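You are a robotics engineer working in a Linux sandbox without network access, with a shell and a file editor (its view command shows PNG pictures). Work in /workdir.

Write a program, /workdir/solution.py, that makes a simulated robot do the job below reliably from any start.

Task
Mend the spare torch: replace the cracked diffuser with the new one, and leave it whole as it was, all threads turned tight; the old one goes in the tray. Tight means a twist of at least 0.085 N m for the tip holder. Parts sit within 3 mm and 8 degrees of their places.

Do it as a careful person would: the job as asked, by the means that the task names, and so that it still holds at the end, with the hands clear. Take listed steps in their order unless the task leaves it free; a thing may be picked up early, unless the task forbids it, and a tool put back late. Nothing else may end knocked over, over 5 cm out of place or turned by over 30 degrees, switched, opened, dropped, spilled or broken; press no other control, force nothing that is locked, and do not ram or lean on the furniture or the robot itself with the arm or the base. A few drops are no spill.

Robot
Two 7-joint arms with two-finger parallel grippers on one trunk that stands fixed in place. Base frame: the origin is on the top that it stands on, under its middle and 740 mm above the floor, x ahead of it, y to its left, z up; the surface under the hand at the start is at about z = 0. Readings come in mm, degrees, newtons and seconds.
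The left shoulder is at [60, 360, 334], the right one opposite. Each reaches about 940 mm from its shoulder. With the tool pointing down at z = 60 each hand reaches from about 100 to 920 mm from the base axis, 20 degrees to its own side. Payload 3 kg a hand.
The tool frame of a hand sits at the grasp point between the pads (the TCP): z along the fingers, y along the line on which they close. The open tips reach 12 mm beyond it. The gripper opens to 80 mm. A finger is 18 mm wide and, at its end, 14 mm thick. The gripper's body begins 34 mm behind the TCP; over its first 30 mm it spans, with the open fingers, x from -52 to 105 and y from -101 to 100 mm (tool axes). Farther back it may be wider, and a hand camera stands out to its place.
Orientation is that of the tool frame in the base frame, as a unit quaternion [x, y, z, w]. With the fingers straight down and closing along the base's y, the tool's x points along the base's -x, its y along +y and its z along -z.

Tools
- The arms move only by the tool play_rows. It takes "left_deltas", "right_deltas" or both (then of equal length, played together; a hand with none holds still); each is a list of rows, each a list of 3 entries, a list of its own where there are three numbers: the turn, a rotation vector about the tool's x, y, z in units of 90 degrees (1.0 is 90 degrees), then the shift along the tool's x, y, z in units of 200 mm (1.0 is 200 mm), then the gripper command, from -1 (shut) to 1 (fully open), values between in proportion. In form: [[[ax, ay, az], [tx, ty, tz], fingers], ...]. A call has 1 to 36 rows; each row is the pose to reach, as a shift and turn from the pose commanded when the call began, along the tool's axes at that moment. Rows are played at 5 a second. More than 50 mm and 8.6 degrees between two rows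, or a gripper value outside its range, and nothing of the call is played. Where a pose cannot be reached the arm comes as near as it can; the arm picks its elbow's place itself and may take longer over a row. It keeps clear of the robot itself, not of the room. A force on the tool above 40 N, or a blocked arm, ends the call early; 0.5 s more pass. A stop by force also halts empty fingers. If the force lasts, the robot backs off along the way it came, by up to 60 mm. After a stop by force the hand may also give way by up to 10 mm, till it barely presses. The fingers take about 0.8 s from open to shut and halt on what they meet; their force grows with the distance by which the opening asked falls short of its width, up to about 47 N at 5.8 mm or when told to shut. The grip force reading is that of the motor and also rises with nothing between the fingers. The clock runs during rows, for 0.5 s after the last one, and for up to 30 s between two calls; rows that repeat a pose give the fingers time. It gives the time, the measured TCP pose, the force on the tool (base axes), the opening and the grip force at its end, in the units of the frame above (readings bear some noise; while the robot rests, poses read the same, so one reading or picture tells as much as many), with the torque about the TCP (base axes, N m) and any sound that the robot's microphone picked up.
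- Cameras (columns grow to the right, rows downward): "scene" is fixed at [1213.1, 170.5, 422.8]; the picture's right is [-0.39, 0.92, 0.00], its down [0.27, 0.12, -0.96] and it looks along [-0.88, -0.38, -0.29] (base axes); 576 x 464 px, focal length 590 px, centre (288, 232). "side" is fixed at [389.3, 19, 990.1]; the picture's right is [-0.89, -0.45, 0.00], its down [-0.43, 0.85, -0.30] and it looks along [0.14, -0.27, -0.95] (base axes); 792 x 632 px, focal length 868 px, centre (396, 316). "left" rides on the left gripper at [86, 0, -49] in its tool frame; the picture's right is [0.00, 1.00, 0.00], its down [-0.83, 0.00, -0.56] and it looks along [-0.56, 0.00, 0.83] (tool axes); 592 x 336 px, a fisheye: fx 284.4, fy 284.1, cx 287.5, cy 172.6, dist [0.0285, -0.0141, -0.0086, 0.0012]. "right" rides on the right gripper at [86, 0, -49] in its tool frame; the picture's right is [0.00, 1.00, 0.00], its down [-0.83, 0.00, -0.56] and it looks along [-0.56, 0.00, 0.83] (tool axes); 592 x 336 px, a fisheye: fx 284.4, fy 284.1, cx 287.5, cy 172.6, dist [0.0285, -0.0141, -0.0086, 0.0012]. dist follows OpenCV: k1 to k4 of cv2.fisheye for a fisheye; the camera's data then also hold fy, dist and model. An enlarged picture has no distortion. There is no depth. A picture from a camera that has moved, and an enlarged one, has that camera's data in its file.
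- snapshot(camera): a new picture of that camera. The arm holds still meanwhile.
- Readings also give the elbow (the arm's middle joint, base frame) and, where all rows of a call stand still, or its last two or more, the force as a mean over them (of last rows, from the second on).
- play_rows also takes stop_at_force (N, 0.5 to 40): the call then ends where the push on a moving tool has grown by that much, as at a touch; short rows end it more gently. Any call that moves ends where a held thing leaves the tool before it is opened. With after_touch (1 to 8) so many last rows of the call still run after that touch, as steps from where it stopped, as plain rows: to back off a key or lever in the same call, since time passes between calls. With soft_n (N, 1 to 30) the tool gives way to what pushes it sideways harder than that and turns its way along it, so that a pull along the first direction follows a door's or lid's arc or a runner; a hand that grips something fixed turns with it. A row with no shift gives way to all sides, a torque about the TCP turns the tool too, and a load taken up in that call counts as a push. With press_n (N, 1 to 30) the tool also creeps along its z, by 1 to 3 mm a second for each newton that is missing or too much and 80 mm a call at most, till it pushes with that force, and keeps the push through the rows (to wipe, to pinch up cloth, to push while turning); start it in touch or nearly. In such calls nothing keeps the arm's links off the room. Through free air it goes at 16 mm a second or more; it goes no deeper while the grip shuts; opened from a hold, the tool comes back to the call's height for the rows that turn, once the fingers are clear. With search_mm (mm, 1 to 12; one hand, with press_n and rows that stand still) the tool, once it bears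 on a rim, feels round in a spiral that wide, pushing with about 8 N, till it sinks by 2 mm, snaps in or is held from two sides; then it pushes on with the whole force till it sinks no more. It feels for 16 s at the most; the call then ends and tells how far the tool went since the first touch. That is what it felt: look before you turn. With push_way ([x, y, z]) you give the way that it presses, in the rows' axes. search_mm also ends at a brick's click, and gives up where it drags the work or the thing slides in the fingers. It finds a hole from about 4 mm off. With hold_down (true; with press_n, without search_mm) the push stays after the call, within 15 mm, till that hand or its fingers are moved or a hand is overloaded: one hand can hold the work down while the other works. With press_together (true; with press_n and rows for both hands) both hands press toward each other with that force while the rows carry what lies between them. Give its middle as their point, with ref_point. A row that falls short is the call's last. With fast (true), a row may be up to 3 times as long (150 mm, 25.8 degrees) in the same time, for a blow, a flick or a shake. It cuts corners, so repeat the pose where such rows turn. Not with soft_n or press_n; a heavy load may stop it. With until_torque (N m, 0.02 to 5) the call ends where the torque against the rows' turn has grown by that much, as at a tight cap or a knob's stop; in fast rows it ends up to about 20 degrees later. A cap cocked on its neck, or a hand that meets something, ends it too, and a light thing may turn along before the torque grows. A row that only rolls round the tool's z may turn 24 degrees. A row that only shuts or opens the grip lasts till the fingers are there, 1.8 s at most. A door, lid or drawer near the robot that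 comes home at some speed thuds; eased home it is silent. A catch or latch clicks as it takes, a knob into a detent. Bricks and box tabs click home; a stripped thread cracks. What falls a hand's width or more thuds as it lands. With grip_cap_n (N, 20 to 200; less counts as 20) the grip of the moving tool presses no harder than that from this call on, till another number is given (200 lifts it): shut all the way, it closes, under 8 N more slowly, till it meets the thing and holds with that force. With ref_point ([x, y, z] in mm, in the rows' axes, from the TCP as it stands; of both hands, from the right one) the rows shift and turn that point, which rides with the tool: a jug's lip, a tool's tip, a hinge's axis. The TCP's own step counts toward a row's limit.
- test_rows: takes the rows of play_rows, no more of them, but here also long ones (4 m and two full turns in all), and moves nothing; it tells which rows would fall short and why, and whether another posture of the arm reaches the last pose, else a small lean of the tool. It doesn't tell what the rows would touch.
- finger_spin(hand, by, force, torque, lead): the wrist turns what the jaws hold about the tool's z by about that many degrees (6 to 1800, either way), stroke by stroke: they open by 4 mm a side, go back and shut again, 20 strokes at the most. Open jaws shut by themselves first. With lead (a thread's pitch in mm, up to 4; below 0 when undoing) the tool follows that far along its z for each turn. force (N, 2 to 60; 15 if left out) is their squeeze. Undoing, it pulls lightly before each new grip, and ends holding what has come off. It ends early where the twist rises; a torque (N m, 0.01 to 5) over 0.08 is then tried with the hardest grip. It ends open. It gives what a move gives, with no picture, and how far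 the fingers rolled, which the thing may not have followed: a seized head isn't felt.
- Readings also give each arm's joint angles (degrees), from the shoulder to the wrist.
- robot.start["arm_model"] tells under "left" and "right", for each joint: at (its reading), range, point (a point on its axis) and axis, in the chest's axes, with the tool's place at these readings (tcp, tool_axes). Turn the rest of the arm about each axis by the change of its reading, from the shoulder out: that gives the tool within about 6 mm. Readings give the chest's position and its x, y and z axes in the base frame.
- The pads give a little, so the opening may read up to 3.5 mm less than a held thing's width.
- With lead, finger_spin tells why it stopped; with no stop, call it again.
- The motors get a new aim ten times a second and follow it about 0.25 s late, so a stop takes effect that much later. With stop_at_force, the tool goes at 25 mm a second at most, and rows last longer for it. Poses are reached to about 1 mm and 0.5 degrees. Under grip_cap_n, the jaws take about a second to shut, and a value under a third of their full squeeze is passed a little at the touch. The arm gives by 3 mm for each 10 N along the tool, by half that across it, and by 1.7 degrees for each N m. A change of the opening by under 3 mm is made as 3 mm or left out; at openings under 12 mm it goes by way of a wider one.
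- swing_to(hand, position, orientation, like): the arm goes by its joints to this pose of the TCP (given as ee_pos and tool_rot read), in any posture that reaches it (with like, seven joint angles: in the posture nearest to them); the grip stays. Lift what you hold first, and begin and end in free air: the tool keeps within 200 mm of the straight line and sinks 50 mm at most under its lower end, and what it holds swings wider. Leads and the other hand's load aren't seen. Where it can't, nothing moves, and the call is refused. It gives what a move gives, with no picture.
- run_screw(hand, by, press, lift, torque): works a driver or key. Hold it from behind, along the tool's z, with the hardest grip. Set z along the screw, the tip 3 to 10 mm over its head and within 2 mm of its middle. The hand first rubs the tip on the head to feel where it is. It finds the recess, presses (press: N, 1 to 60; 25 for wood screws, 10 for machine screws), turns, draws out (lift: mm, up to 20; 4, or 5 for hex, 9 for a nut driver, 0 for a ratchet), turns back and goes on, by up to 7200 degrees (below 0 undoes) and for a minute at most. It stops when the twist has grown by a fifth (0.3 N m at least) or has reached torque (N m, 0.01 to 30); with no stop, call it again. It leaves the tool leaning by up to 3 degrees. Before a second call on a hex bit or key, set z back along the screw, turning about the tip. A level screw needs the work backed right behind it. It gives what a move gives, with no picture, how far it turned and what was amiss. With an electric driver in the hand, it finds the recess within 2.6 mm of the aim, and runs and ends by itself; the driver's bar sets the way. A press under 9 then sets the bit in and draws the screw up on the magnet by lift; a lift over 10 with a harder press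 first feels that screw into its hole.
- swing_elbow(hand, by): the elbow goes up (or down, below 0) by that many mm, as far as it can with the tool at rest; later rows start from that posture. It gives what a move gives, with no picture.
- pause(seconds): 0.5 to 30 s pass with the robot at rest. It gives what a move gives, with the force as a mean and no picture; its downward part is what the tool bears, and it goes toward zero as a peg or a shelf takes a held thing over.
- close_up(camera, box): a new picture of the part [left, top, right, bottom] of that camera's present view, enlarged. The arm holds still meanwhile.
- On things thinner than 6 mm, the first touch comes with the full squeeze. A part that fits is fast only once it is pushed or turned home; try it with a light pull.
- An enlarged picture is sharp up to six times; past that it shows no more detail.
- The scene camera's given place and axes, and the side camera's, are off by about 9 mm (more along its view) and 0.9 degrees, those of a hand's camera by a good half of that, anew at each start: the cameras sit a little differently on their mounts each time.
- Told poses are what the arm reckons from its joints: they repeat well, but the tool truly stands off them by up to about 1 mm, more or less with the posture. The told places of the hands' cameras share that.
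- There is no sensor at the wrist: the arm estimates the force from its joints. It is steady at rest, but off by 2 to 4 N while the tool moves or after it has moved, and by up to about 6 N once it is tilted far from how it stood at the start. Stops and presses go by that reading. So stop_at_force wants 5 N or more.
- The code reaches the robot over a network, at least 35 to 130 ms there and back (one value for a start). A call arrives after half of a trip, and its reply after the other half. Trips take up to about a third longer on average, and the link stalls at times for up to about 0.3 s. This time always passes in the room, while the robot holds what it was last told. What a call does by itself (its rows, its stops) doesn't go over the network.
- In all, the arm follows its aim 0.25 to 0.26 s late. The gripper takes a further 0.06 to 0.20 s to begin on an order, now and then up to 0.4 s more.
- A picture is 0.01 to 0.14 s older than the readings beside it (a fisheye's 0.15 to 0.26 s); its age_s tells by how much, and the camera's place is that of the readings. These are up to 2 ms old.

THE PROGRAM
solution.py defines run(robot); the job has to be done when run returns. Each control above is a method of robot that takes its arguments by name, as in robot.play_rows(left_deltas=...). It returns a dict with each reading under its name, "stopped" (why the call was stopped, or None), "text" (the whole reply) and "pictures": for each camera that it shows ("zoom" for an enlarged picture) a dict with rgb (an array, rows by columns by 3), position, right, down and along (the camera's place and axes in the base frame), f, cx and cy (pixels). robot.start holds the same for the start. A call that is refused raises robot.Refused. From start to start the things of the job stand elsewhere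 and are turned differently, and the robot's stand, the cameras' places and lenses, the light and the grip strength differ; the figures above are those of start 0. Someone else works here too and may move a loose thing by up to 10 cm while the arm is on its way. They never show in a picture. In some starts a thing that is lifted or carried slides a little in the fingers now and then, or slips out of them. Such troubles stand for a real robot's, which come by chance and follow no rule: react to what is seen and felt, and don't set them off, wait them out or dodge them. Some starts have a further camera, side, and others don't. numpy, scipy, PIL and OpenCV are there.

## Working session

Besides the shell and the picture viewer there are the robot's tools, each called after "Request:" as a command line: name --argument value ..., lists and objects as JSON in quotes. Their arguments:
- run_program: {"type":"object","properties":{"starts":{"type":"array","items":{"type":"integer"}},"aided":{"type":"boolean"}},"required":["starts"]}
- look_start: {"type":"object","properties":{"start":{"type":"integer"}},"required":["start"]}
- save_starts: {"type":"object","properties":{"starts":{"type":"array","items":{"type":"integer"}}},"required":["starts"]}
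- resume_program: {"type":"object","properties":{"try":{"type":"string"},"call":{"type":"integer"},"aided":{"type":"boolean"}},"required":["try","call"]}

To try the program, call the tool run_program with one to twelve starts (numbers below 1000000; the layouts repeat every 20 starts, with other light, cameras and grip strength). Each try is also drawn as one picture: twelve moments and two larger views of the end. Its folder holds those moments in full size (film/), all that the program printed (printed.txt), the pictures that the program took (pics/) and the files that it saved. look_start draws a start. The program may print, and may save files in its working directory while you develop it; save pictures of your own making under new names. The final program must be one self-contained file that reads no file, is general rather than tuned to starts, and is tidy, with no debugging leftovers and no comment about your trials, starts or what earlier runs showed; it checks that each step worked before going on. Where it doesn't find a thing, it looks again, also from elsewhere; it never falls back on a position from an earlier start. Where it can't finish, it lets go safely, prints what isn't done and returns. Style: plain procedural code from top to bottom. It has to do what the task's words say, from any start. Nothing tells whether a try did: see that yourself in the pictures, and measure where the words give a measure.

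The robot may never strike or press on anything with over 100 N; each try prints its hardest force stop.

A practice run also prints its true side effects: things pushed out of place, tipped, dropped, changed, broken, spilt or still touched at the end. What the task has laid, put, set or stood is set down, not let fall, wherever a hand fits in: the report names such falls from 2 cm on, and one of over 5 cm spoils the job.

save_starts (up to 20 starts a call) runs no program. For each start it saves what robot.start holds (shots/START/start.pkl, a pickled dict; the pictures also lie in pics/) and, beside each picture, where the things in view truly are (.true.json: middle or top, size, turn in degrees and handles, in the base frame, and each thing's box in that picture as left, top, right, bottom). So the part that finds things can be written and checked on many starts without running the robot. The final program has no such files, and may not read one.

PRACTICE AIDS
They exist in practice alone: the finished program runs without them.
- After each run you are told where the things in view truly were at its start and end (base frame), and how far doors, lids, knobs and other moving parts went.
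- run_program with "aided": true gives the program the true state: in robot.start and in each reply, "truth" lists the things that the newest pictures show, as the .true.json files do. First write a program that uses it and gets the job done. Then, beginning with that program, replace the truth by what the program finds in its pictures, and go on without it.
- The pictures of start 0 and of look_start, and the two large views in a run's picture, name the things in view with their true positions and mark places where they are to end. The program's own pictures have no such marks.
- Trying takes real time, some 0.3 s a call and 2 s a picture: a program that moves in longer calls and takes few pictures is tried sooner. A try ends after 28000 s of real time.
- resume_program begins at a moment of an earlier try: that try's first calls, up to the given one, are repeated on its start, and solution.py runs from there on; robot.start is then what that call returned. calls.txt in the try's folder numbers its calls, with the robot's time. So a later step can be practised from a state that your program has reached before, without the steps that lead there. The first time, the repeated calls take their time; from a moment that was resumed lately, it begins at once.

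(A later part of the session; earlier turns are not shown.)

```bash
cd /workdir; wc -l src/*.py; cat src/a_head.py src/d_arm.py
```

```text
   57 src/a_head.py
  227 src/b_fit.py
   94 src/c_map.py
  200 src/d_arm.py
  219 src/e_look.py
  420 src/f_job.py
 1217 total
"""Replaces the cracked diffuser of the spare torch, with the left arm and its hand camera.

Lengths are in mm, angles in degrees. A part's pose is (foot, frame): the middle of its bottom
face, and its axes with z from foot to top. The hand's attitude is (yaw, tilt): it points down at
tilt 0, and a positive tilt raises the camera's side.
"""
import functools
import itertools

import cv2
import numpy as np
from scipy.optimize import least_squares
from scipy.spatial.transform import Rotation

# seat: the foot's height on the torch; rest: the same before it is screwed or pushed home;
# over: the top of what it goes over; grips: where it is held above its foot, first standing, then lying.
PARTS = {
    'nozzle': {'name': 'gas nozzle', 'length': 84, 'radius': 12.5, 'colour': 'copper',
               'seat': 54, 'rest': 59, 'over': 136, 'grips': (59, 50, 34, 64), 'squeeze': 200},
    'holder': {'name': 'tip holder', 'length': 40, 'radius': 8, 'colour': 'copper',
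               'seat': 96, 'rest': 101, 'over': 104, 'grips': (14, 11.5), 'squeeze': 200},
    'old': {'name': 'cracked diffuser', 'length': 24, 'radius': 9, 'colour': 'brown',
            'seat': 72, 'rest': 72, 'over': 104, 'grips': (21, 12), 'squeeze': 30},
    'new': {'name': 'new diffuser', 'length': 24, 'radius': 9, 'colour': 'white',
            'seat': 72, 'rest': 72, 'over': 104, 'grips': (21, 13), 'squeeze': 30},
}
PARTS['mouth'] = PARTS['nozzle']
THREAD_LEAD = 1.25
PLATE_SIZE, PLATE_TOP = np.array([160, 75]), 10
NECK_AND_CLAMP = ((60, np.array([130, 18]), 30), (73, np.array([44, 50]), 38))  # way from the torch, size, top
TRAY_SIZE, TRAY_FLOOR, TRAY_TOP = np.array([110, 85]), 4, 24

# The hand camera's nominal place and axes (right, down, along), and the hand's boxes, in tool axes.
CAMERA_PLACE = np.array([86., 0, -49])
CAMERA_AXES = np.array([[0, 1, 0], [-0.8276, 0, -0.5613], [-0.5613, 0, 0.8276]]).T
HAND_BOXES = [((-26, 26), (-101, 101), (-65, -34)), ((-33, 33), (-103, 103), (-105, -65)),
              ((-52, -26), (-17, 17), (-64, -34)), ((62, 105), (-22, 22), (-80, -34)),
              ((26, 62), (-10, 10), (-80, -60)), ((-50, 50), (-50, 50), (-275, -105))]

SHOULDER, REACH = np.array([60., 360.]), 785
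CELL = 2.0
GRID = np.stack(np.meshgrid(np.arange(100, 1000, CELL), np.arange(-550, 450, CELL), indexing='ij'), -1)
UP = np.array([0., 0., 1.])
FAIR_MATCH, CLEAR_MATCH = 0.55, 0.64

arm = {}    # the left hand: its last readings, the opening asked, what it holds and how
world = {}  # the camera's correction, the table's map and the last known pose of each thing


class Setback(Exception):
    """A step did not go as planned; the job goes on from what is seen next."""


class Unfinished(Exception):
    """The job cannot be carried on."""




def attitude(yaw, tilt=0):
    return turn(yaw * UP) @ np.diag([-1., 1, -1]) @ turn([0, tilt, 0])


def note(reply):
    """Takes the readings from a reply, and notices when the held part has gone."""
    frame = Rotation.from_quat(reply['left_tool_rot']).as_matrix()
    joints = reply['left_joint angles']
    rough = joints[6] - joints[0] - joints[2]
    yaw = np.degrees(np.arctan2(-frame[0, 1], frame[1, 1]))
    arm.update(place=np.array(reply['left_ee_pos'], float), frame=frame, gap=reply['left_opening'],
               yaw=rough + (yaw - rough + 180) % 360 - 180,
               tilt=np.degrees(np.arctan2(frame[2, 0], -frame[2, 2])))
    arm['snapped'] |= 'snap' in reply['text']
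    if arm['holds'] and arm['gap'] < 3:
        part, arm['holds'] = arm['holds'], None
        world['poses'][part] = (arm['place'] * [1, 1, 0], np.eye(3))
        raise Setback(f"the {PARTS[part]['name']} slipped out of the fingers")
    return reply


def row(rotation=(0, 0, 0), shift=(0, 0, 0)):
    return [[float(a) / 90 for a in rotation], [float(a) / 200 for a in shift], arm['opening'] / 40 - 1]


def play(robot, rows, **options):
    return note(robot.play_rows(left_deltas=rows, **options))


def set_fingers(robot, opening, **options):
    arm['opening'] = float(min(opening, 80))
    play(robot, [row()] * 2, **options)


def hand_pose():
    return np.array([*arm['place'], arm['yaw'], arm['tilt']])


def rows_through(poses):
    """Rows that take the hand through the poses, each given as (x, y, z, yaw, tilt)."""
    turns = Rotation.from_matrix([arm['frame'].T @ attitude(*pose[3:]) for pose in poses]).as_rotvec(degrees=True)
    return [row(rotation, (pose[:3] - arm['place']) @ arm['frame']) for rotation, pose in zip(turns, poses)]


def within_reach(spot, height):
    """The place at that height over the spot, drawn in as far as a hand that points straight down needs."""
    limit = REACH - 0.25 * max(height - 180, 0)
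    return np.array([*SHOULDER + (spot - SHOULDER) * min(1, limit / np.linalg.norm(spot - SHOULDER)), height])


def route(place, yaw, tilt, count):
    """Poses on the way to this one, so many to a leg: a leaning hand straightens up for a wide turn."""
    start, end = hand_pose(), np.array([*place, yaw, tilt])
    bends = [[*within_reach(pose[:2], pose[2]), pose[3], 0] for pose in (start, end)
             if abs(pose[4]) > 12 and abs(yaw - arm['yaw']) > 30]
    return np.vstack([np.linspace(a, b, count + 1)[1:] for a, b in itertools.pairwise([start, *bends, end])])


def move(robot, place, yaw=None, tilt=None, step=30, **options):
    """Goes straight to the pose. With stop_at_force it tells whether a touch ended the move."""
    yaw = arm['yaw'] if yaw is None else yaw
    tilt = arm['tilt asked'] = arm['tilt asked'] if tilt is None else tilt
    while True:
        start, end = hand_pose(), np.array([*place, yaw, tilt])
        count = int(max(np.linalg.norm(place - arm['place']) / step, abs(end - start)[3:].sum() / 6.5)) + 1
        poses = np.linspace(start, end, count + 1)[1:27]
        reply = play(robot, rows_through([*poses, poses[-1]]), **options)
        if reply['stopped'] and 'stop_at_force' in options:
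            return True
        if 'out of reach' in reply['text']:
            play(robot, rows_through(np.linspace(hand_pose(), start, len(poses) + 1)))
            arm['tilt asked'] = start[4]
            raise Setback('the arm cannot reach there')
        if reply['stopped'] or np.linalg.norm(poses[-1, :3] - arm['place']) > 10:
            raise Setback('the hand did not get where it was sent')
        if count <= 26:
            return False


def lower(robot, place, beyond, step):
    """Feels its way down to so far beyond the place, and tells how far above the place it ended."""
    move(robot, place - beyond * UP, step=step, stop_at_force=7)
    if arm['place'][2] > place[2] + 4:
        move(robot, arm['place'] + 6 * UP)
        move(robot, place - beyond * UP, step=2, stop_at_force=8)
    return arm['place'][2] - place[2]


def reachable(robot, place, yaw, tilt):
    """Whether the hand gets to the pose without folding the wrist or overstretching the arm."""
    distance = np.linalg.norm(place[:2] - SHOULDER)
    outward = attitude(yaw, tilt)[:2, 2] @ (place[:2] - SHOULDER) / distance
    if abs(tilt) < 12 and distance < REACH:
        return True
    if outward > 0.45 or distance - 220 * outward > REACH + 25:
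        return False
    return 'fall short' not in robot.test_rows(left_deltas=rows_through(route(place, yaw, tilt, 10)))['text']


def box_points(box, gap):
    """Points on the faces of a box."""
    ranges = [np.linspace(low, high, int((high - low) / gap) + 2) for low, high in box]
    points = np.array(list(itertools.product(*ranges)))
    return points[((points == points.min(0)) | (points == points.max(0))).any(1)]


@functools.cache
def hand_points(opening):
    half = opening / 2
    finger = np.vstack([box_points(((-9, 9), (half, half + 14), (-10, 12)), 6),
                        box_points(((-10, 10), (half + 10, half + 30), (-34, -16)), 8)])
    return np.vstack([finger, finger * [1, -1, 1]] + [box_points(box, 10) for box in HAND_BOXES])


def obstacles(without=None, torch=True):
    """Height maps of all that is in the way, widened by 0, 4, ... 20 mm."""
    heights = world['heights'].copy()
    if world['tray'] is not None:
        heights[within(world['tray'], GRID)] = TRAY_TOP
        heights[within(world['tray'], GRID, -5)] = TRAY_FLOOR
    posts = [(world['torch'], 14, PARTS['holder']['over'])] if torch else []
    for part, pose in world['poses'].items():
        if pose is not None and part not in (without, arm['holds']) and (torch or not on_torch(pose)):
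            radius, axis = PARTS[part]['radius'], pose[1][:, 2]
            for point in pose[0] + np.linspace(0, PARTS[part]['length'], 6)[:, None] * axis:
                posts.append((point[:2], radius + 1, point[2] + radius * np.hypot(*axis[:2])))
    for spot, radius, top in posts:
        near = np.linalg.norm(GRID - spot, axis=-1) <= radius
        heights[near] = np.maximum(heights[near], top)
    return np.array([cv2.dilate(heights + (heights > 0) * np.float32(margin / 2), disc(margin))
                     for margin in range(0, 21, 4)])


def clearance(maps, points):
    """How far (up to 20 mm) the points keep from the obstacles; below 0, how deep they cut in."""
    i, j = np.clip(((points[:, :2] - GRID[0, 0]) / CELL).round().astype(int), 0, np.array(GRID.shape[:2]) - 1).T
    depths = (maps[:, i, j] - points[:, 2]).max(1)
    return -depths[0] if depths[0] > 0 else 4.0 * ((depths <= 0).sum() - 1)


def yaw_choices(place, first=0, every=15):
    """The yaws first + n * every that the wrist can take above this place, the easiest first."""
    middle = np.degrees(np.arctan2(place[1] - SHOULDER[1], place[0] - SHOULDER[0]))
    yaws = first % every + np.arange(-360, 360, every)
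    return sorted(yaws[abs(yaws - middle) <= 145], key=lambda yaw: abs(yaw + 90))


def travel(robot, place, yaw, tilt=0):
    """Goes up, across and down to the pose, as high as the things on the way ask for."""
    maps, points = obstacles(), hand_points(arm['gap'])
    if arm['holds']:
        facts, (foot, frame) = PARTS[arm['holds']], arm['grip']
        size = (-facts['radius'], facts['radius'])
        points = np.vstack([points, foot + box_points((size, size, (-22, facts['length'])), 8) @ frame.T])
    sweep = np.vstack([points @ attitude(*pose[3:]).T + [*pose[:2], 0]
                       for pose in (hand_pose(), *route(place, yaw, tilt, 24))])
    height = max(arm['place'][2], place[2])
    while height < 480 and clearance(maps, sweep + height * UP) < 8:
        height += 10
    if height > arm['place'][2] + 3:
        move(robot, np.array([*arm['place'][:2], height]), step=20)
    for pose in route(place, yaw, tilt, 1):
        move(robot, np.array([*pose[:2], height]), *pose[3:])
    if clearance(maps, points @ attitude(yaw, tilt).T + place) < 4:
        if move(robot, place, yaw, tilt, step=4, stop_at_force=8):
            raise Setback('the hand met something on its way down')
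    elif height > place[2] + 1:
        move(robot, place, yaw, tilt, step=20)


def as_view(picture):
    """A picture with its camera's place and axes, corrected for how the camera really sits."""
    axes = np.array([picture['right'], picture['down'], picture['along']], float).T
    tool, mount = axes @ CAMERA_AXES.T, world['mount']
    return {'rgb': picture['rgb'], 'tool': tool, 'axes': turn(tool @ mount[3:]) @ axes,
            'eye': arm['place'] + tool @ (CAMERA_PLACE + mount[:3]),
            'focal': np.array([picture['f'], picture.get('fy', picture['f'])]),
            'centre': np.array([picture['cx'], picture['cy']]),
            'dist': picture['dist'] if picture.get('model') == 'fisheye' else None}


def snapshot(robot):
    note(robot.pause(seconds=0.5))
    return as_view(robot.snapshot(camera='left')['pictures']['left'])


def close_up(robot, point, reach):
    """An enlarged picture of what lies within reach of the point."""
    note(robot.pause(seconds=0.5))
    right, down, along = (arm['frame'] @ CAMERA_AXES).T
    wide = as_view({**robot.start['pictures']['left'], 'right': right, 'down': down, 'along': along})
    half = wide['focal'][0] * reach / np.linalg.norm(point - wide['eye'])
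    size = np.array(wide['rgb'].shape[1::-1])
    middle = np.clip(project(wide, point), 10, size - 10)
    box = [*np.maximum(middle - half, 0), *np.minimum(middle + half, size)]
    view = as_view(robot.close_up(camera='left', box=[float(edge) for edge in box])['pictures']['zoom'])
    view['pixels_per_mm'] = view['focal'][0] / ((point - view['eye']) @ view['axes'][:, 2])
    return view
```

```bash
cd /workdir; cat src/e_look.py
```

```text
def park_right_arm(robot):
    """Draws the right hand back and up, out of the left arm's way."""
    frame = Rotation.from_quat(robot.start['right_tool_rot']).as_matrix()
    shift = (np.array([600, -390, 480]) - robot.start['right_ee_pos']) @ frame
    count = int(np.linalg.norm(shift) / 35) + 1
    robot.play_rows(right_deltas=[[[0, 0, 0], (shift * k / count / 200).tolist(), 1] for k in range(1, count + 1)])


def look_for_torch(robot):
    """Looks over the table from high up, from one place after another, till the torch shows."""
    for x, y, yaw in ((450, 80, -90), (450, -80, -90), (620, 60, -90), (400, 200, 0), (500, -200, 0)):
        move(robot, np.array([x, y, 350.]), yaw, 0)
        found = find_torch(snapshot(robot))
        if found:
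            world['plate'], world['torch'] = found
            return
    raise Unfinished('the torch was not found')


def calibrate_camera(robot):
    """Sights the nozzle's mouth from several poses, and solves for the camera's mount and the torch."""
    length, seat = PARTS['nozzle']['length'], PARTS['nozzle']['seat']
    sightings = []
    for yaw, aside, height in ((-90, 0, 250), (-180, 0, 170), (-90, 0, 170), (0, 0, 170),
                               (-90, 40, 180), (-90, -40, 180), (-135, 0, 200), (-45, 0, 200)):
        foot = np.array([*world['torch'], seat])
        move(robot, foot + [aside, 0, height - seat], yaw, 0)
        span = 18 if sightings else 27
        view = close_up(robot, foot + length * UP, span + 14)
        (foot, frame), match = fit_part('mouth', [view], (foot, np.eye(3)), foot + length * UP,
                                        (span, span, 13.5, 0, 0, 0), (1, 1, 1, 1, 1, 0))
        if match > 0.75:
            top = foot + length * frame[:, 2]
            sightings.append((arm['place'], view['tool'], (top - view['eye']) @ view['tool'], frame[:, 2] @ view['tool']))
            world['torch'] = top[:2] if len(sightings) == 1 else world['torch']
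        if len(sightings) == 6:
            break
    if len(sightings) < 5:
        raise Unfinished('the nozzle could not be measured')

    def misses(guess):
        shift, skew, top = guess[:3], turn(guess[3:6]), [*guess[6:], seat + length]
        return np.concatenate([[*(place + tool @ (CAMERA_PLACE + shift + skew @ ray) - top), *(57 * tool @ skew @ axis)[:2]]
                               for place, tool, ray, axis in sightings] + [0.1 * guess[3:6]])

    solved = least_squares(misses, [0, 0, 0, 0, 0, 0, *world['torch']], loss='soft_l1', f_scale=0.5)
    if np.median(abs(solved.fun)) > 0.6:
        raise Unfinished('the sightings of the nozzle do not agree')
    world['mount'], world['torch'] = solved.x[:6], solved.x[6:]
    for part in ('nozzle', 'holder', 'old'):
        world['poses'][part] = (np.array([*world['torch'], PARTS[part]['seat']]), np.eye(3))


def overviews(robot, around):
    """Wide pictures of the table, each from another side."""
    for x, y, yaw in ((-30, 110, -90), (120, -20, -90), (-110, 0, 0), (60, 60, -180), (-120, -60, -90)):
        move(robot, np.array([*arm['place'][:2], max(arm['place'][2], 250)]))
        move(robot, np.array([around[0] + x, around[1] + y, 330]), yaw, 0)
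        yield snapshot(robot)


def survey(robot):
    """Maps the table, and finds the tray and the likeliest place of the new diffuser."""
    views = []
    for view in overviews(robot, world['torch']):
        views.append(view)
        world['plate'] = find_box(view, 'blue', PLATE_TOP, PLATE_SIZE) or world['plate']
        world['tray'] = find_box(view, 'red', 0.7 * TRAY_TOP, TRAY_SIZE) or world['tray']
        if len(views) > 1 and world['tray']:
            break
    else:
        raise Unfinished('the tray was not found')
    world['free'], world['heights'] = map_table(views, world['plate'], world['torch'], world['tray'])
    found = sorted((entry for view in views for entry in part_candidates(view, 'new', world['torch'])),
                   key=lambda entry: entry[0])
    if found:
        world['poses']['new'] = (np.array([*found[0][1], 0]), np.eye(3))


def on_torch(pose):
    return pose[0][2] > 45 and np.linalg.norm(pose[0][:2] - world['torch']) < 12


def standing(pose):
    return pose[1][2, 2] > 0.94


def lying(pose):
    return abs(pose[1][2, 2]) < 0.3


def middle_of(part, pose):
    return pose[0] + PARTS[part]['length'] / 2 * pose[1][:, 2]


def reversed_pose(part, pose):
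    return pose[0] + PARTS[part]['length'] * pose[1][:, 2], pose[1] * [-1, 1, -1]


def floor_at(spot):
    if within(world['tray'], spot, -3):
        return TRAY_FLOOR
    return PLATE_TOP if within(world['plate'], spot) else 0


def look_on_torch(robot, part):
    """The part's likeliest pose on the torch, and how well it matched."""
    facts, spin = PARTS[part], part == 'holder'
    pose = (np.array([*world['torch'], facts['seat'] + 4.5]), np.eye(3))
    arm['opening'] = 2 * facts['radius'] + 18
    travel(robot, np.array([*world['torch'], 175 if part == 'nozzle' else 160]), -90)
    centre = middle_of(part, pose) + 15 * UP * (part == 'nozzle')
    view = close_up(robot, centre, 0.35 * facts['length'] + 16)
    upright, match = fit_part(part, [view], pose, centre, (0, 0, 7.5, 0, 0, 30 * spin), (0.1, 0.1, 1, 0, 0, spin))
    if match < 0.85:
        pose = (pose[0] + 6 * UP, pose[1])
        askew, other = fit_part(part, [view], pose, centre, (3, 3, 13.5, 8, 8, 30 * spin), (1, 1, 1, 1, 1, spin))
        if other > match + 0.1 and on_torch(askew) and askew[0][2] > facts['seat'] - 2:
            return askew, other
    return upright, match * (upright[0][2] > facts['seat'] - 2)


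def look_on_table(robot, part, spot):
    """The part's likeliest pose, standing or fallen, near that spot, and how well it matched."""
    facts, spin, floor = PARTS[part], part == 'holder', floor_at(spot)
    arm['opening'] = 2 * facts['radius'] + 18
    yaw, reach = yaw_choices(spot)[0], 0.55 * facts['length'] + 28
    travel(robot, within_reach(spot, 165), yaw)
    pose = (np.array([*spot, floor]), np.eye(3))
    centre = middle_of(part, pose)
    views = [close_up(robot, centre, reach)]
    upright, match = fit_part(part, views, pose, centre, (18, 18, 0, 0, 0, 30 * spin), (1, 1, 0, 0, 0, spin))
    if match > 0.75:
        return upright, match
    travel(robot, within_reach(spot, 165), yaw + 90)
    views.insert(0, close_up(robot, (centre + pose[0]) / 2, reach))
    fits = [fit_part(part, views, end, middle_of(part, end), (4.5, 3, 6, 8, 8, 30 * spin), (1, 1, 1, 1, 1, spin))
            for fallen in fallen_poses(part, views, spot, floor) for end in (fallen, reversed_pose(part, fallen))]
    fits.append(fit_part(part, views, upright, centre, (9, 9, 12, 0, 0, 30 * spin), (1, 1, 1, 0, 0, spin)))
    return max(fits, key=lambda fit: fit[1])


def look_again(robot, part, pose):
    """The part's pose on the table, measured anew from close by."""
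    centre = middle_of(part, pose)
    view = close_up(robot, centre + 15 * UP * (part == 'nozzle' and standing(pose)), 0.4 * PARTS[part]['length'] + 18)
    if standing(pose):
        pose, match = fit_part(part, [view], pose, centre, (6, 6, 0, 0, 0, 0), (1, 1, 0, 0, 0, part == 'holder'))
    else:
        match = fit_part(part, [view], pose, centre, (0,) * 6, (0.1,) * 6)[1] + 0.15
    if match < FAIR_MATCH:
        raise Setback(f"the {PARTS[part]['name']} is no longer where it was")
    return pose


def open_to_view(spot):
    """Whether the hand can hover by the spot: in reach, clear of the right arm, and not above a tall thing."""
    left, right = np.linalg.norm(spot - [SHOULDER, SHOULDER * [1, -1]], axis=1)
    return left < REACH + 90 and right > 260 and clearance(obstacles(torch=False), np.array([[*spot, 50]])) >= 0


def sightings_of(robot, part):
    """Looks for the part: where it was last, then at all that resembles it from several sides."""
    last = world['poses'][part]
    near = world['torch'] if last is None else middle_of(part, last)[:2]
    by_torch = np.linalg.norm(near - world['torch']) < 30
    if last is not None:
        yield look_on_torch(robot, part) if by_torch else look_on_table(robot, part, near)
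    world['poses'][part] = None
    ruled_out = [middle_of(other, pose)[:2] for other, pose in world['poses'].items()
                 if pose is not None and not on_torch(pose)]
    for view in overviews(robot, world['torch']):
        spots = [spot for rank, spot in part_candidates(view, part, near) if rank < 650 and open_to_view(spot)
                 and all(np.linalg.norm(spot - other) > 15 for other in ruled_out)]
        note(robot.swing_elbow(hand='left', by=100))
        for spot in spots[:3]:
            try:
                pose, match = look_on_table(robot, part, spot)
                if match < 0.35:
                    ruled_out.append(spot)
                yield pose, match
            except Setback as setback:
                recover(robot, setback)
    yield look_on_torch(robot, part)


def locate(robot, part):
    """The part's pose, from the first clear sighting or else from the best one."""
    pose, match = None, FAIR_MATCH
    for sighting in sightings_of(robot, part):
        if sighting[1] > match:
            pose, match = sighting
        if match > CLEAR_MATCH:
            break
    if pose is None:
        raise Unfinished(f"the {PARTS[part]['name']} was not found")
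    world['poses'][part] = pose
    return pose


def look_in_hand(robot):
    """Measures how the held part sits in the fingers, and tells how far its foot has moved."""
    part, (foot, frame) = arm['holds'], arm['grip']
    length, spin = PARTS[part]['length'], part == 'holder'
    view = close_up(robot, arm['place'] + arm['frame'] @ (foot + min(0.4 * length, 30) * frame[:, 2]), 0.4 * length + 22)
    tool, place = view['tool'], arm['place']
    pose = (place + tool @ foot, tool @ frame)
    slide = min(0.55 * length, 27)
    best, match = fit_part(part, [view], pose, place, (0, 1.5, slide, 0, 0, 30 * spin), (0.1, 1, 1, 0.2, 0, spin))
    if match < 0.8:
        turned, other = fit_part(part, [view], pose, place, (4.5, 0, slide, 0, 32, 16 * spin), (1, 1, 1, 0.3, 1, spin))
        if other > match + 0.08:
            best, match = turned, other
    if match < 0.4:
        return np.inf
    arm['grip'] = ((best[0] - place) @ tool, tool.T @ best[1])
    return np.linalg.norm(arm['grip'][0] - foot)
```

```bash
cd /workdir; cat src/f_job.py
```

```text
def held_pose():
    foot, frame = arm['grip']
    return arm['place'] + arm['frame'] @ foot, arm['frame'] @ frame


def lean_in_hand(axis):
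    """The hand's tilt that stands a part with this axis (in tool axes) upright."""
    return np.degrees(np.arctan2(axis[0], -axis[2]))


def off_the_floor(place, tilt):
    """The place, raised as far as the finger tips need at that tilt."""
    fingers = 12 * np.cos(np.radians(tilt)) + 9 * abs(np.sin(np.radians(tilt)))
    return np.array([*place[:2], max(place[2], floor_at(place[:2]) + fingers + 1.5)])


def grasp_choices(part, pose):
    """Ways to take the part, each as (cost, width, place, yaw, tilt, pose once gripped).

    Where there is little room the hand may lean, or close askew on a lying part, which turns it square.
    """
    facts, choices = PARTS[part], []
    if standing(pose):
        place = pose[0] + facts['grips'][0] * pose[1][:, 2]
        flats = np.degrees(np.arctan2(pose[1][1, 0], pose[1][0, 0])) * (part == 'holder')
        yaws = yaw_choices(place, flats, 60 if part == 'holder' and on_torch(pose) else 15)
        for yaw, tilt in itertools.product(yaws, (0,) if on_torch(pose) else (0, -15, 20, -30, 40)):
            off_flats = part == 'holder' and round(yaw - flats) % 60 != 0
            cost = 0.02 * abs(yaw + 90) + (14 + 0.1 * abs(tilt)) * (tilt != 0) + 18 * off_flats
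            choices.append((cost, 2 * facts['radius'], off_the_floor(place, tilt), yaw, tilt, pose))
        return choices
    ends = (pose, reversed_pose(part, pose)) if part in ('old', 'new') else (pose,)
    tilts, skews = (40, 30, 20, 0, -10, -20), (0, -20, 20) + (-35, 35, -48, 48) * (part == 'nozzle')
    for (foot, frame), grip, tilt, skew in itertools.product(ends, facts['grips'][1:], tilts, skews):
        axis, level = frame[:, 2], unit(frame[:, 2] * [1, 1, 0])
        middle = foot + grip * axis
        place = off_the_floor(middle, tilt)
        place -= (place - middle) @ axis / (level @ axis) * level
        swing = turn(skew * UP)
        width = (2 * facts['radius'] + 26 * abs(swing[0, 1])) / swing[0, 0]
        for yaw in yaw_choices(place, np.degrees(np.arctan2(axis[1], axis[0])) + skew, 180):
            lean = tilt if part == 'old' else lean_in_hand(swing @ axis @ attitude(yaw, tilt))
            cost = 0.2 * (abs(lean) + abs(skew) + abs(grip - facts['grips'][1])) + 12 * (skew != 0)
            cost += 20 * (not -72 < lean < 93)
            choices.append((cost, width, place, yaw, tilt, (middle + swing @ (foot - middle), swing @ frame)))
    return choices


def times_tried(place, yaw, tilt):
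    return sum(np.linalg.norm([*place, yaw, tilt] - tried) < 8 for tried in world['tried'])


def plan_grasps(part, pose):
    """The grasps as (cost, room, opening, place, yaw, tilt, pose once gripped), the roomiest untried one first."""
    maps, plans = obstacles(without=part, torch=not on_torch(pose)), []
    for (cost, width, place, yaw, tilt, gripped), spare in itertools.product(grasp_choices(part, pose), (18, 8)):
        opening = min(round(width + spare), 80)
        room = clearance(maps, hand_points(opening) @ attitude(yaw, tilt).T + place + 0.1 * UP)
        cost += 20 * times_tried(place, yaw, tilt) - min(room, 16) + 60 * (room < 0) - 0.7 * spare
        plans.append((cost, room, opening, place, yaw, tilt, gripped))
    return sorted(plans, key=lambda plan: plan[0])


def rake_out(robot, part, pose):
    """Rolls or drags the part toward the open, with one finger of the open hand pressed on its top."""
    axis, maps = pose[1][:, 2], obstacles(without=part)
    goal = parking_spot(part) + 120 * unit(world['torch'] - world['plate'][0])
    line = pose[0] + PARTS[part]['length'] * np.outer((0.5, 0.3, 0.7, 0.1, 0.9), axis)
    crest = PARTS[part]['radius'] * np.hypot(*axis[:2]) * UP
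    tops, lead = line + crest, 12
    if not lying(pose):
        top = pose[0] + PARTS[part]['length'] * axis * (axis[2] > 0) + crest
        tops, lead = top + np.outer((0, 7), [*unit(top[:2] - world['torch']), 0]), 4
    ways = sorted(turn(np.arange(0, 360, 20)[:, None] * UP)[:, :, 0],
                  key=lambda way: way[:2] @ unit(line[0, :2] - goal) * 25
                  - 2 * min(clearance(maps, line - crest + 3 * UP + 25 * way), 12))
    for way, top in itertools.product(ways[:9], tops):
        tip, plans = top - lead * way + 11 * UP, []
        for yaw, tilt, finger in itertools.product(yaw_choices(tip), (0, -11, 25, -25, 40), (-47, 47)):
            frame = attitude(yaw, tilt)
            path = tip + 12 * (-UP - frame[:, 2]) - finger * frame[:, 1] + np.linspace(0, 45, 4)[:, None, None] * way
            room = clearance(maps, np.vstack(hand_points(80) @ frame.T + path))
            plans.append((0.1 * abs(tilt) - min(room, 12), room, path[0, 0], yaw, tilt))
        for _, room, place, yaw, tilt in sorted(plans, key=lambda plan: plan[0]):
            if room >= 0 and not times_tried(tip, 0, 0) and reachable(robot, place, yaw, tilt):
                world['tried'].append(np.array([*tip, 0, 0]))
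                set_fingers(robot, 80)
                travel(robot, place + 25 * UP, yaw, tilt)
                if lower(robot, place, 8, 2) < 8:
                    rows = rows_through(route(arm['place'] + 45 * way, yaw, tilt, 15))
                    play(robot, rows, press_n=6, push_way=(-UP @ arm['frame']).tolist())
                    world['poses'][part] = (pose[0] + 25 * way, pose[1])
                raise Setback(f"the {PARTS[part]['name']} was too hemmed in to be gripped")


def reach_for(robot, part, pose):
    """Brings the open fingers round the part, with a last look on the way. Gives its pose once gripped.

    The grasp goes on the list of tried ones, so that another is chosen if it fails.
    """
    for looks_left in (3, 2, 1, 0):
        plan = next((plan for plan in plan_grasps(part, pose) if reachable(robot, *plan[3:6])), None)
        if plan is None:
            raise Unfinished(f"the {PARTS[part]['name']} lies out of reach")
        if plan[1] < (0 if lying(pose) else -10) and not on_torch(pose):
            rake_out(robot, part, pose)
        arm['opening'], place, yaw, tilt, gripped = plan[2:]
        world['tried'].append(np.array([*place, yaw, tilt]))
        top = max(pose[0][2], pose[0][2] + PARTS[part]['length'] * pose[1][2, 2]) + 25 * (not standing(pose))
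        travel(robot, np.array([*place[:2], top + 28]), yaw, tilt)
        seen = pose if on_torch(pose) else look_again(robot, part, pose)
        moved = np.linalg.norm(middle_of(part, seen) - middle_of(part, pose))
        pose = world['poses'][part] = seen
        if moved < 1.2 or not looks_left:
            break
        world['tried'].pop()
    if lower(robot, place, 0, 4) > 4:
        raise Setback(f"the fingers met something on the way to the {PARTS[part]['name']}")
    return pose if standing(pose) else gripped


def take_hold(robot, part, pose):
    """Shuts the fingers on the part, checks its width, and notes how it sits between them."""
    facts = PARTS[part]
    set_fingers(robot, 0, grip_cap_n=facts['squeeze'])
    if not -4.5 < arm['gap'] - 2 * facts['radius'] < 1.5:
        raise Setback(f"the fingers did not close on the {facts['name']}")
    foot, axis = (pose[0] - arm['place']) @ arm['frame'], pose[1][:, 2] @ arm['frame']
    arm['grip'] = (foot * [1, 0, 1], turn([0, 180 - lean_in_hand(axis), 0]))
    arm['holds'], arm['snapped'] = part, False


def release(robot):
    """Eases the push, opens the fingers and rises clear of the part."""
    part, pose = arm['holds'], held_pose()
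    arm['holds'], world['poses'][part] = None, pose
    play(robot, [row(shift=1.5 * UP @ arm['frame'])])
    set_fingers(robot, arm['gap'] + 16)
    move(robot, np.array([*arm['place'][:2], max(arm['place'][2], pose[0][2] + PARTS[part]['length']) + 25]), step=8)


def unscrew(robot):
    """Turns the tip holder till it is off its thread and still held."""
    for _ in range(6):
        reply = note(robot.finger_spin(hand='left', by=-1800, force=30, lead=-THREAD_LEAD))
        if 'come off' in str(reply['stopped']):
            return np.array([*world['torch'], arm['place'][2] - PARTS['holder']['grips'][0]]), np.eye(3)
    raise Setback('the tip holder did not come off its thread')


def pick_up(robot, part, pose):
    """Takes the part from where it is, and lifts it clear."""
    pose = reach_for(robot, part, pose)
    if part == 'holder' and on_torch(pose):
        pose = unscrew(robot)
    take_hold(robot, part, pose)
    rise = max(PARTS[part]['over'] + 28 - pose[0][2], 10) if on_torch(pose) else 28
    move(robot, arm['place'] + rise * UP, step=6)
    look_in_hand(robot)


def parking_spot(part):
    """Free mat near the torch, with room for the hand to work round this part and the others."""
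    room = distance_to(~world['free'])
    from_torch = np.linalg.norm(GRID - world['torch'], axis=-1)
    stretch = np.maximum(np.linalg.norm(GRID - SHOULDER, axis=-1) - (REACH - 70), 0)
    score = np.minimum(room, 75) - 0.25 * from_torch - 2 * stretch - 500 * ((room < 35) | (from_torch < 80))
    others = [(middle_of(other, pose)[:2], 145 if 'nozzle' in (part, other) else 80)
              for other, pose in world['poses'].items() if other != part and pose is not None and not on_torch(pose)]
    others += [(world['tray'][0], 145)] + [(spot, 60) for spot in world['blocked']]
    for spot, distance in others:
        score -= 2 * np.maximum(distance - np.linalg.norm(GRID - spot, axis=-1), 0)
    return GRID.reshape(-1, 2)[score.argmax()]


def tray_middle(robot):
    """Looks at the tray from above, and follows it if it has been moved."""
    for height in (130, 300, 130, 380, 130):
        spot = world['tray'][0]
        travel(robot, within_reach(spot, height), yaw_choices(spot)[0])
        tray = find_box(snapshot(robot), 'red', 0.7 * TRAY_TOP, TRAY_SIZE)
        world['tray'] = tray or world['tray']
        if tray and np.linalg.norm(tray[0] - spot) < 12:
            return tray[0]
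    raise Unfinished('the tray was not found again')


def plan_set_down(robot, spot):
    """The hand's pose that rests the held part on the spot: upright, or else as squarely as there is room for."""
    part, (foot, frame) = arm['holds'], arm['grip']
    rim = PARTS[part]['radius'] * turn(np.arange(0, 360, 30)[:, None] * UP)[:, :, 0]
    body = foot + np.vstack([rim, rim + PARTS[part]['length'] * UP]) @ frame.T
    maps, points, floor = obstacles(), hand_points(arm['gap'] + 16), floor_at(spot)
    lean = lean_in_hand(frame[:, 2])
    for tilt in (lean, *np.linspace((lean + 45) % 90 - 45, 0, 4), -15, -25):
        tilt, plans = tilt * (abs(tilt) > 2), []
        part_depth, hand_depth = (-(cloud @ attitude(0, tilt)[2]).min() for cloud in (body, points))
        for yaw in yaw_choices(spot):
            frame = attitude(yaw, tilt)
            place = np.array([*(spot - (frame @ body.mean(0))[:2]), floor + max(part_depth, hand_depth)])
            room = clearance(maps, points @ frame.T + place + (1.6 if floor else 0.1) * UP)
            plans.append((0.02 * abs(yaw + 90) - min(room, 16), room, place, yaw))
        for _, room, place, yaw in sorted(plans, key=lambda plan: plan[0]):
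            if (tilt == 0 or room >= 0 and hand_depth < part_depth + 1.5) and reachable(robot, place, yaw, tilt):
                return place, yaw, tilt
    raise Unfinished(f"the place for the {PARTS[part]['name']} is out of reach")


def set_down(robot, spot):
    """Carries the held part to the spot, lowers it till it rests there, and lets go."""
    for _ in range(4):
        place, yaw, tilt = plan_set_down(robot, spot)
        travel(robot, place + 28 * UP, yaw, tilt)
        if look_in_hand(robot) < 2:
            break
    if lower(robot, place, 6, 2) > 5 and len(world['blocked']) < 3:
        look_in_hand(robot)
        if arm['place'][2] > plan_set_down(robot, spot)[0][2] + 5:
            world['blocked'].append(spot)
            raise Setback('something is in the way of setting the part down')
    world['blocked'].clear()
    release(robot)


def plan_insertion(robot):
    """The hand's pose that holds the part upright where it first rests on the torch."""
    facts, (foot, frame) = PARTS[arm['holds']], arm['grip']
    lean = lean_in_hand(frame[:, 2])
    tilt = lean * (abs(lean) > 1.5)
    maps, points, plans = obstacles(torch=False), hand_points(arm['gap'] + 16), []
    for yaw in yaw_choices(world['torch']):
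        place = np.array([*world['torch'], facts['rest']]) - attitude(yaw, tilt) @ foot
        room = clearance(maps, points @ attitude(yaw, tilt).T + place)
        if abs(tilt) < 12 or abs(tilt) < 93 and room >= 4:
            plans.append((0.05 * abs(yaw - np.interp(tilt, (-40, -12, 12, 40), (-135, -90, -90, 15))) - min(room, 16), place, yaw))
    for _, place, yaw in sorted(plans, key=lambda plan: plan[0]):
        if reachable(robot, place, yaw, tilt):
            return place, yaw, tilt
    raise Setback(f"the {facts['name']} cannot be held upright over the torch with this grip")


def insert(robot):
    """Carries the held part over the torch and lowers it till it rests on its axis."""
    part = arm['holds']
    facts = PARTS[part]
    depth = facts['over'] - facts['rest']
    for _ in range(4):
        place, yaw, tilt = plan_insertion(robot)
        travel(robot, place + (depth + 28) * UP, yaw, tilt)
        if look_in_hand(robot) < 1:
            break
    move(robot, place + (depth + 6) * UP, yaw, tilt, step=8)
    for attempt in range(4):
        move(robot, place - 3 * UP, yaw, tilt, step=2 if part == 'nozzle' else 1.5, stop_at_force=7)
        if arm['place'][2] < place[2] + 2 and (attempt or part != 'holder'):
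            break
        play(robot, [row()] * 3, press_n=8, search_mm=4, push_way=(-UP @ arm['frame']).tolist())
        place[:2] = arm['place'][:2]
        if arm['place'][2] < place[2] + 2:
            break
    look_in_hand(robot)
    foot = held_pose()[0]
    if foot[2] > facts['rest'] + (2 if part == 'holder' else 8) or np.linalg.norm(foot[:2] - world['torch']) > 4:
        raise Setback(f"the {facts['name']} did not go onto the torch")


def push_home(robot):
    """Pushes the held nozzle down, harder step by step, and tells whether it snapped in or bore a firm push."""
    start, depth, force = arm['place'][2], 0, 0
    while not arm['snapped'] and force < 26 and depth < 24:
        reply = play(robot, [row(shift=(0, 0, 2))])
        if reply['stopped']:
            return True
        depth, force = depth + 2, np.linalg.norm(reply['left_wrist_force'])
    play(robot, [row(shift=(0, 0, start - arm['place'][2] - depth))] * 2)
    return arm['snapped'] or force >= 26


def screw_down(robot):
    """Turns the tip holder down its thread till it bears on the diffuser."""
    if arm['holds']:
        world['poses']['holder'], arm['holds'] = held_pose(), None
    for _ in range(3):
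        if note(robot.finger_spin(hand='left', by=1800, force=30, lead=THREAD_LEAD, torque=0.15))['stopped']:
            break
    set_fingers(robot, 32)
    move(robot, arm['place'] + 45 * UP, step=8)


def tighten(robot, pose):
    """Turns the seated tip holder by its flats till its corners pry the jaws apart.

    That takes well over the twist asked for, and the capped grip keeps it from stripping the thread.
    """
    reach_for(robot, 'holder', pose)
    set_fingers(robot, 0, grip_cap_n=40)
    narrowest, tight = arm['gap'], False
    for _ in range(22):
        play(robot, [row(rotation=(0, 0, 4))] * 2)
        narrowest = min(narrowest, arm['gap'])
        tight = 12 < narrowest < 14.3 and arm['gap'] > narrowest + 0.5
        if tight:
            break
    set_fingers(robot, 32)
    move(robot, arm['place'] + 45 * UP, step=8)
    return tight


def recover(robot, setback):
    """After a setback: opens fingers that hold nothing, and rises clear."""
    print(f'Setback: {setback}.')
    try:
        note(robot.pause(seconds=1))
        if arm['holds']:
            move(robot, arm['place'] + 30 * UP, step=6)
            look_in_hand(robot)
            return
    except Setback as further:
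        print(f'Setback: {further}.')
    if not arm['holds']:
        set_fingers(robot, max(arm['opening'], arm['gap'] + 10 * (arm['opening'] == 0)))
        if arm['place'][2] < 200:
            play(robot, [row(shift=d * UP @ arm['frame']) for d in range(6, 37, 6)])


def take_off(robot, part):
    """Gets the part off the torch: the cracked diffuser into the tray, the others onto the mat."""
    laid = False
    for attempt in range(10):
        try:
            if not arm['holds']:
                pose = locate(robot, part)
                in_tray = within(world['tray'], middle_of(part, pose)[:2], -6) and (laid or attempt > 5)
                if not on_torch(pose) and (in_tray or part != 'old'):
                    return
                laid = False
                pick_up(robot, part, pose)
            set_down(robot, tray_middle(robot) if part == 'old' else parking_spot(part))
            laid = True
        except Setback as setback:
            recover(robot, setback)
    raise Unfinished(f"the {PARTS[part]['name']} could not be taken off and set down")


def put_on(robot, part):
    """Gets the part onto the torch and home: the diffuser seated, the holder tight, the nozzle snapped."""
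    facts, fast, stuck, misses = PARTS[part], False, 0, 0
    for _ in range(24):
        try:
            if arm['holds'] and misses > 1:
                set_down(robot, parking_spot(part))
            if arm['holds']:
                insert(robot)
            else:
                pose, misses = locate(robot, part), 0
                height = pose[0][2] if on_torch(pose) and pose[1][2, 2] > 0.99 else np.inf
                seated = height < facts['seat'] + (1.2 if part == 'holder' else 2.4)
                if seated and (fast or part == 'new'):
                    return
                if seated and part == 'holder':
                    fast = tighten(robot, pose)
                    continue
                if part != 'new' and height < facts['rest'] + 2.5 and stuck < 2:
                    stuck += 1
                    take_hold(robot, part, reach_for(robot, part, pose))
                else:
                    stuck, fast = 0, False
                    pick_up(robot, part, pose)
                    insert(robot)
            square = abs(arm['tilt asked']) < 4 and abs(arm['grip'][0][2] - facts['grips'][0]) < 4
            if part == 'holder' and square:
                screw_down(robot)
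                continue
            if part == 'nozzle':
                fast = arm['snapped'] or square and push_home(robot)
            release(robot)
        except Setback as setback:
            misses += 1
            recover(robot, setback)
    raise Unfinished(f"the {facts['name']} could not be put on")


def stand_clear(robot):
    """Sets down whatever is still held, and lifts the open hand well above the work."""
    for _ in range(5):
        try:
            if arm['holds']:
                set_down(robot, parking_spot(arm['holds']))
            set_fingers(robot, max(arm['gap'] + 16, 32))
            move(robot, np.array([*arm['place'][:2], max(arm['place'][2], 300)]), step=15)
            return
        except Setback as setback:
            recover(robot, setback)


def run(robot):
    arm.update({'holds': None, 'grip': None, 'opening': 80.0, 'tilt asked': 0, 'snapped': False})
    world.update(mount=np.zeros(6), tray=None, poses=dict.fromkeys(('nozzle', 'holder', 'old', 'new')), blocked=[], tried=[])
    note(robot.start)
    steps = [('find the torch', look_for_torch), ('measure the torch', calibrate_camera), ('survey the table', survey),
             ('find the new diffuser', locate, 'new'),
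             ('pull off the gas nozzle', take_off, 'nozzle'), ('unscrew the tip holder', take_off, 'holder'),
             ('lay the cracked diffuser in the tray', take_off, 'old'), ('seat the new diffuser', put_on, 'new'),
             ('screw the tip holder tight', put_on, 'holder'), ('snap the gas nozzle on', put_on, 'nozzle')]
    try:
        park_right_arm(robot)
        while steps:
            _, action, *parts = steps[0]
            action(robot, *parts)
            steps.pop(0)
            world['tried'].clear()
    except (Unfinished, Setback, robot.Refused) as trouble:
        print(f'Stopped: {trouble}.')
    try:
        stand_clear(robot)
    except robot.Refused as trouble:
        print(f'The hand could not be drawn back: {trouble}')
    print('Not done: ' + ', '.join(step[0] for step in steps) + '.' if steps else 'The torch is mended.')
```

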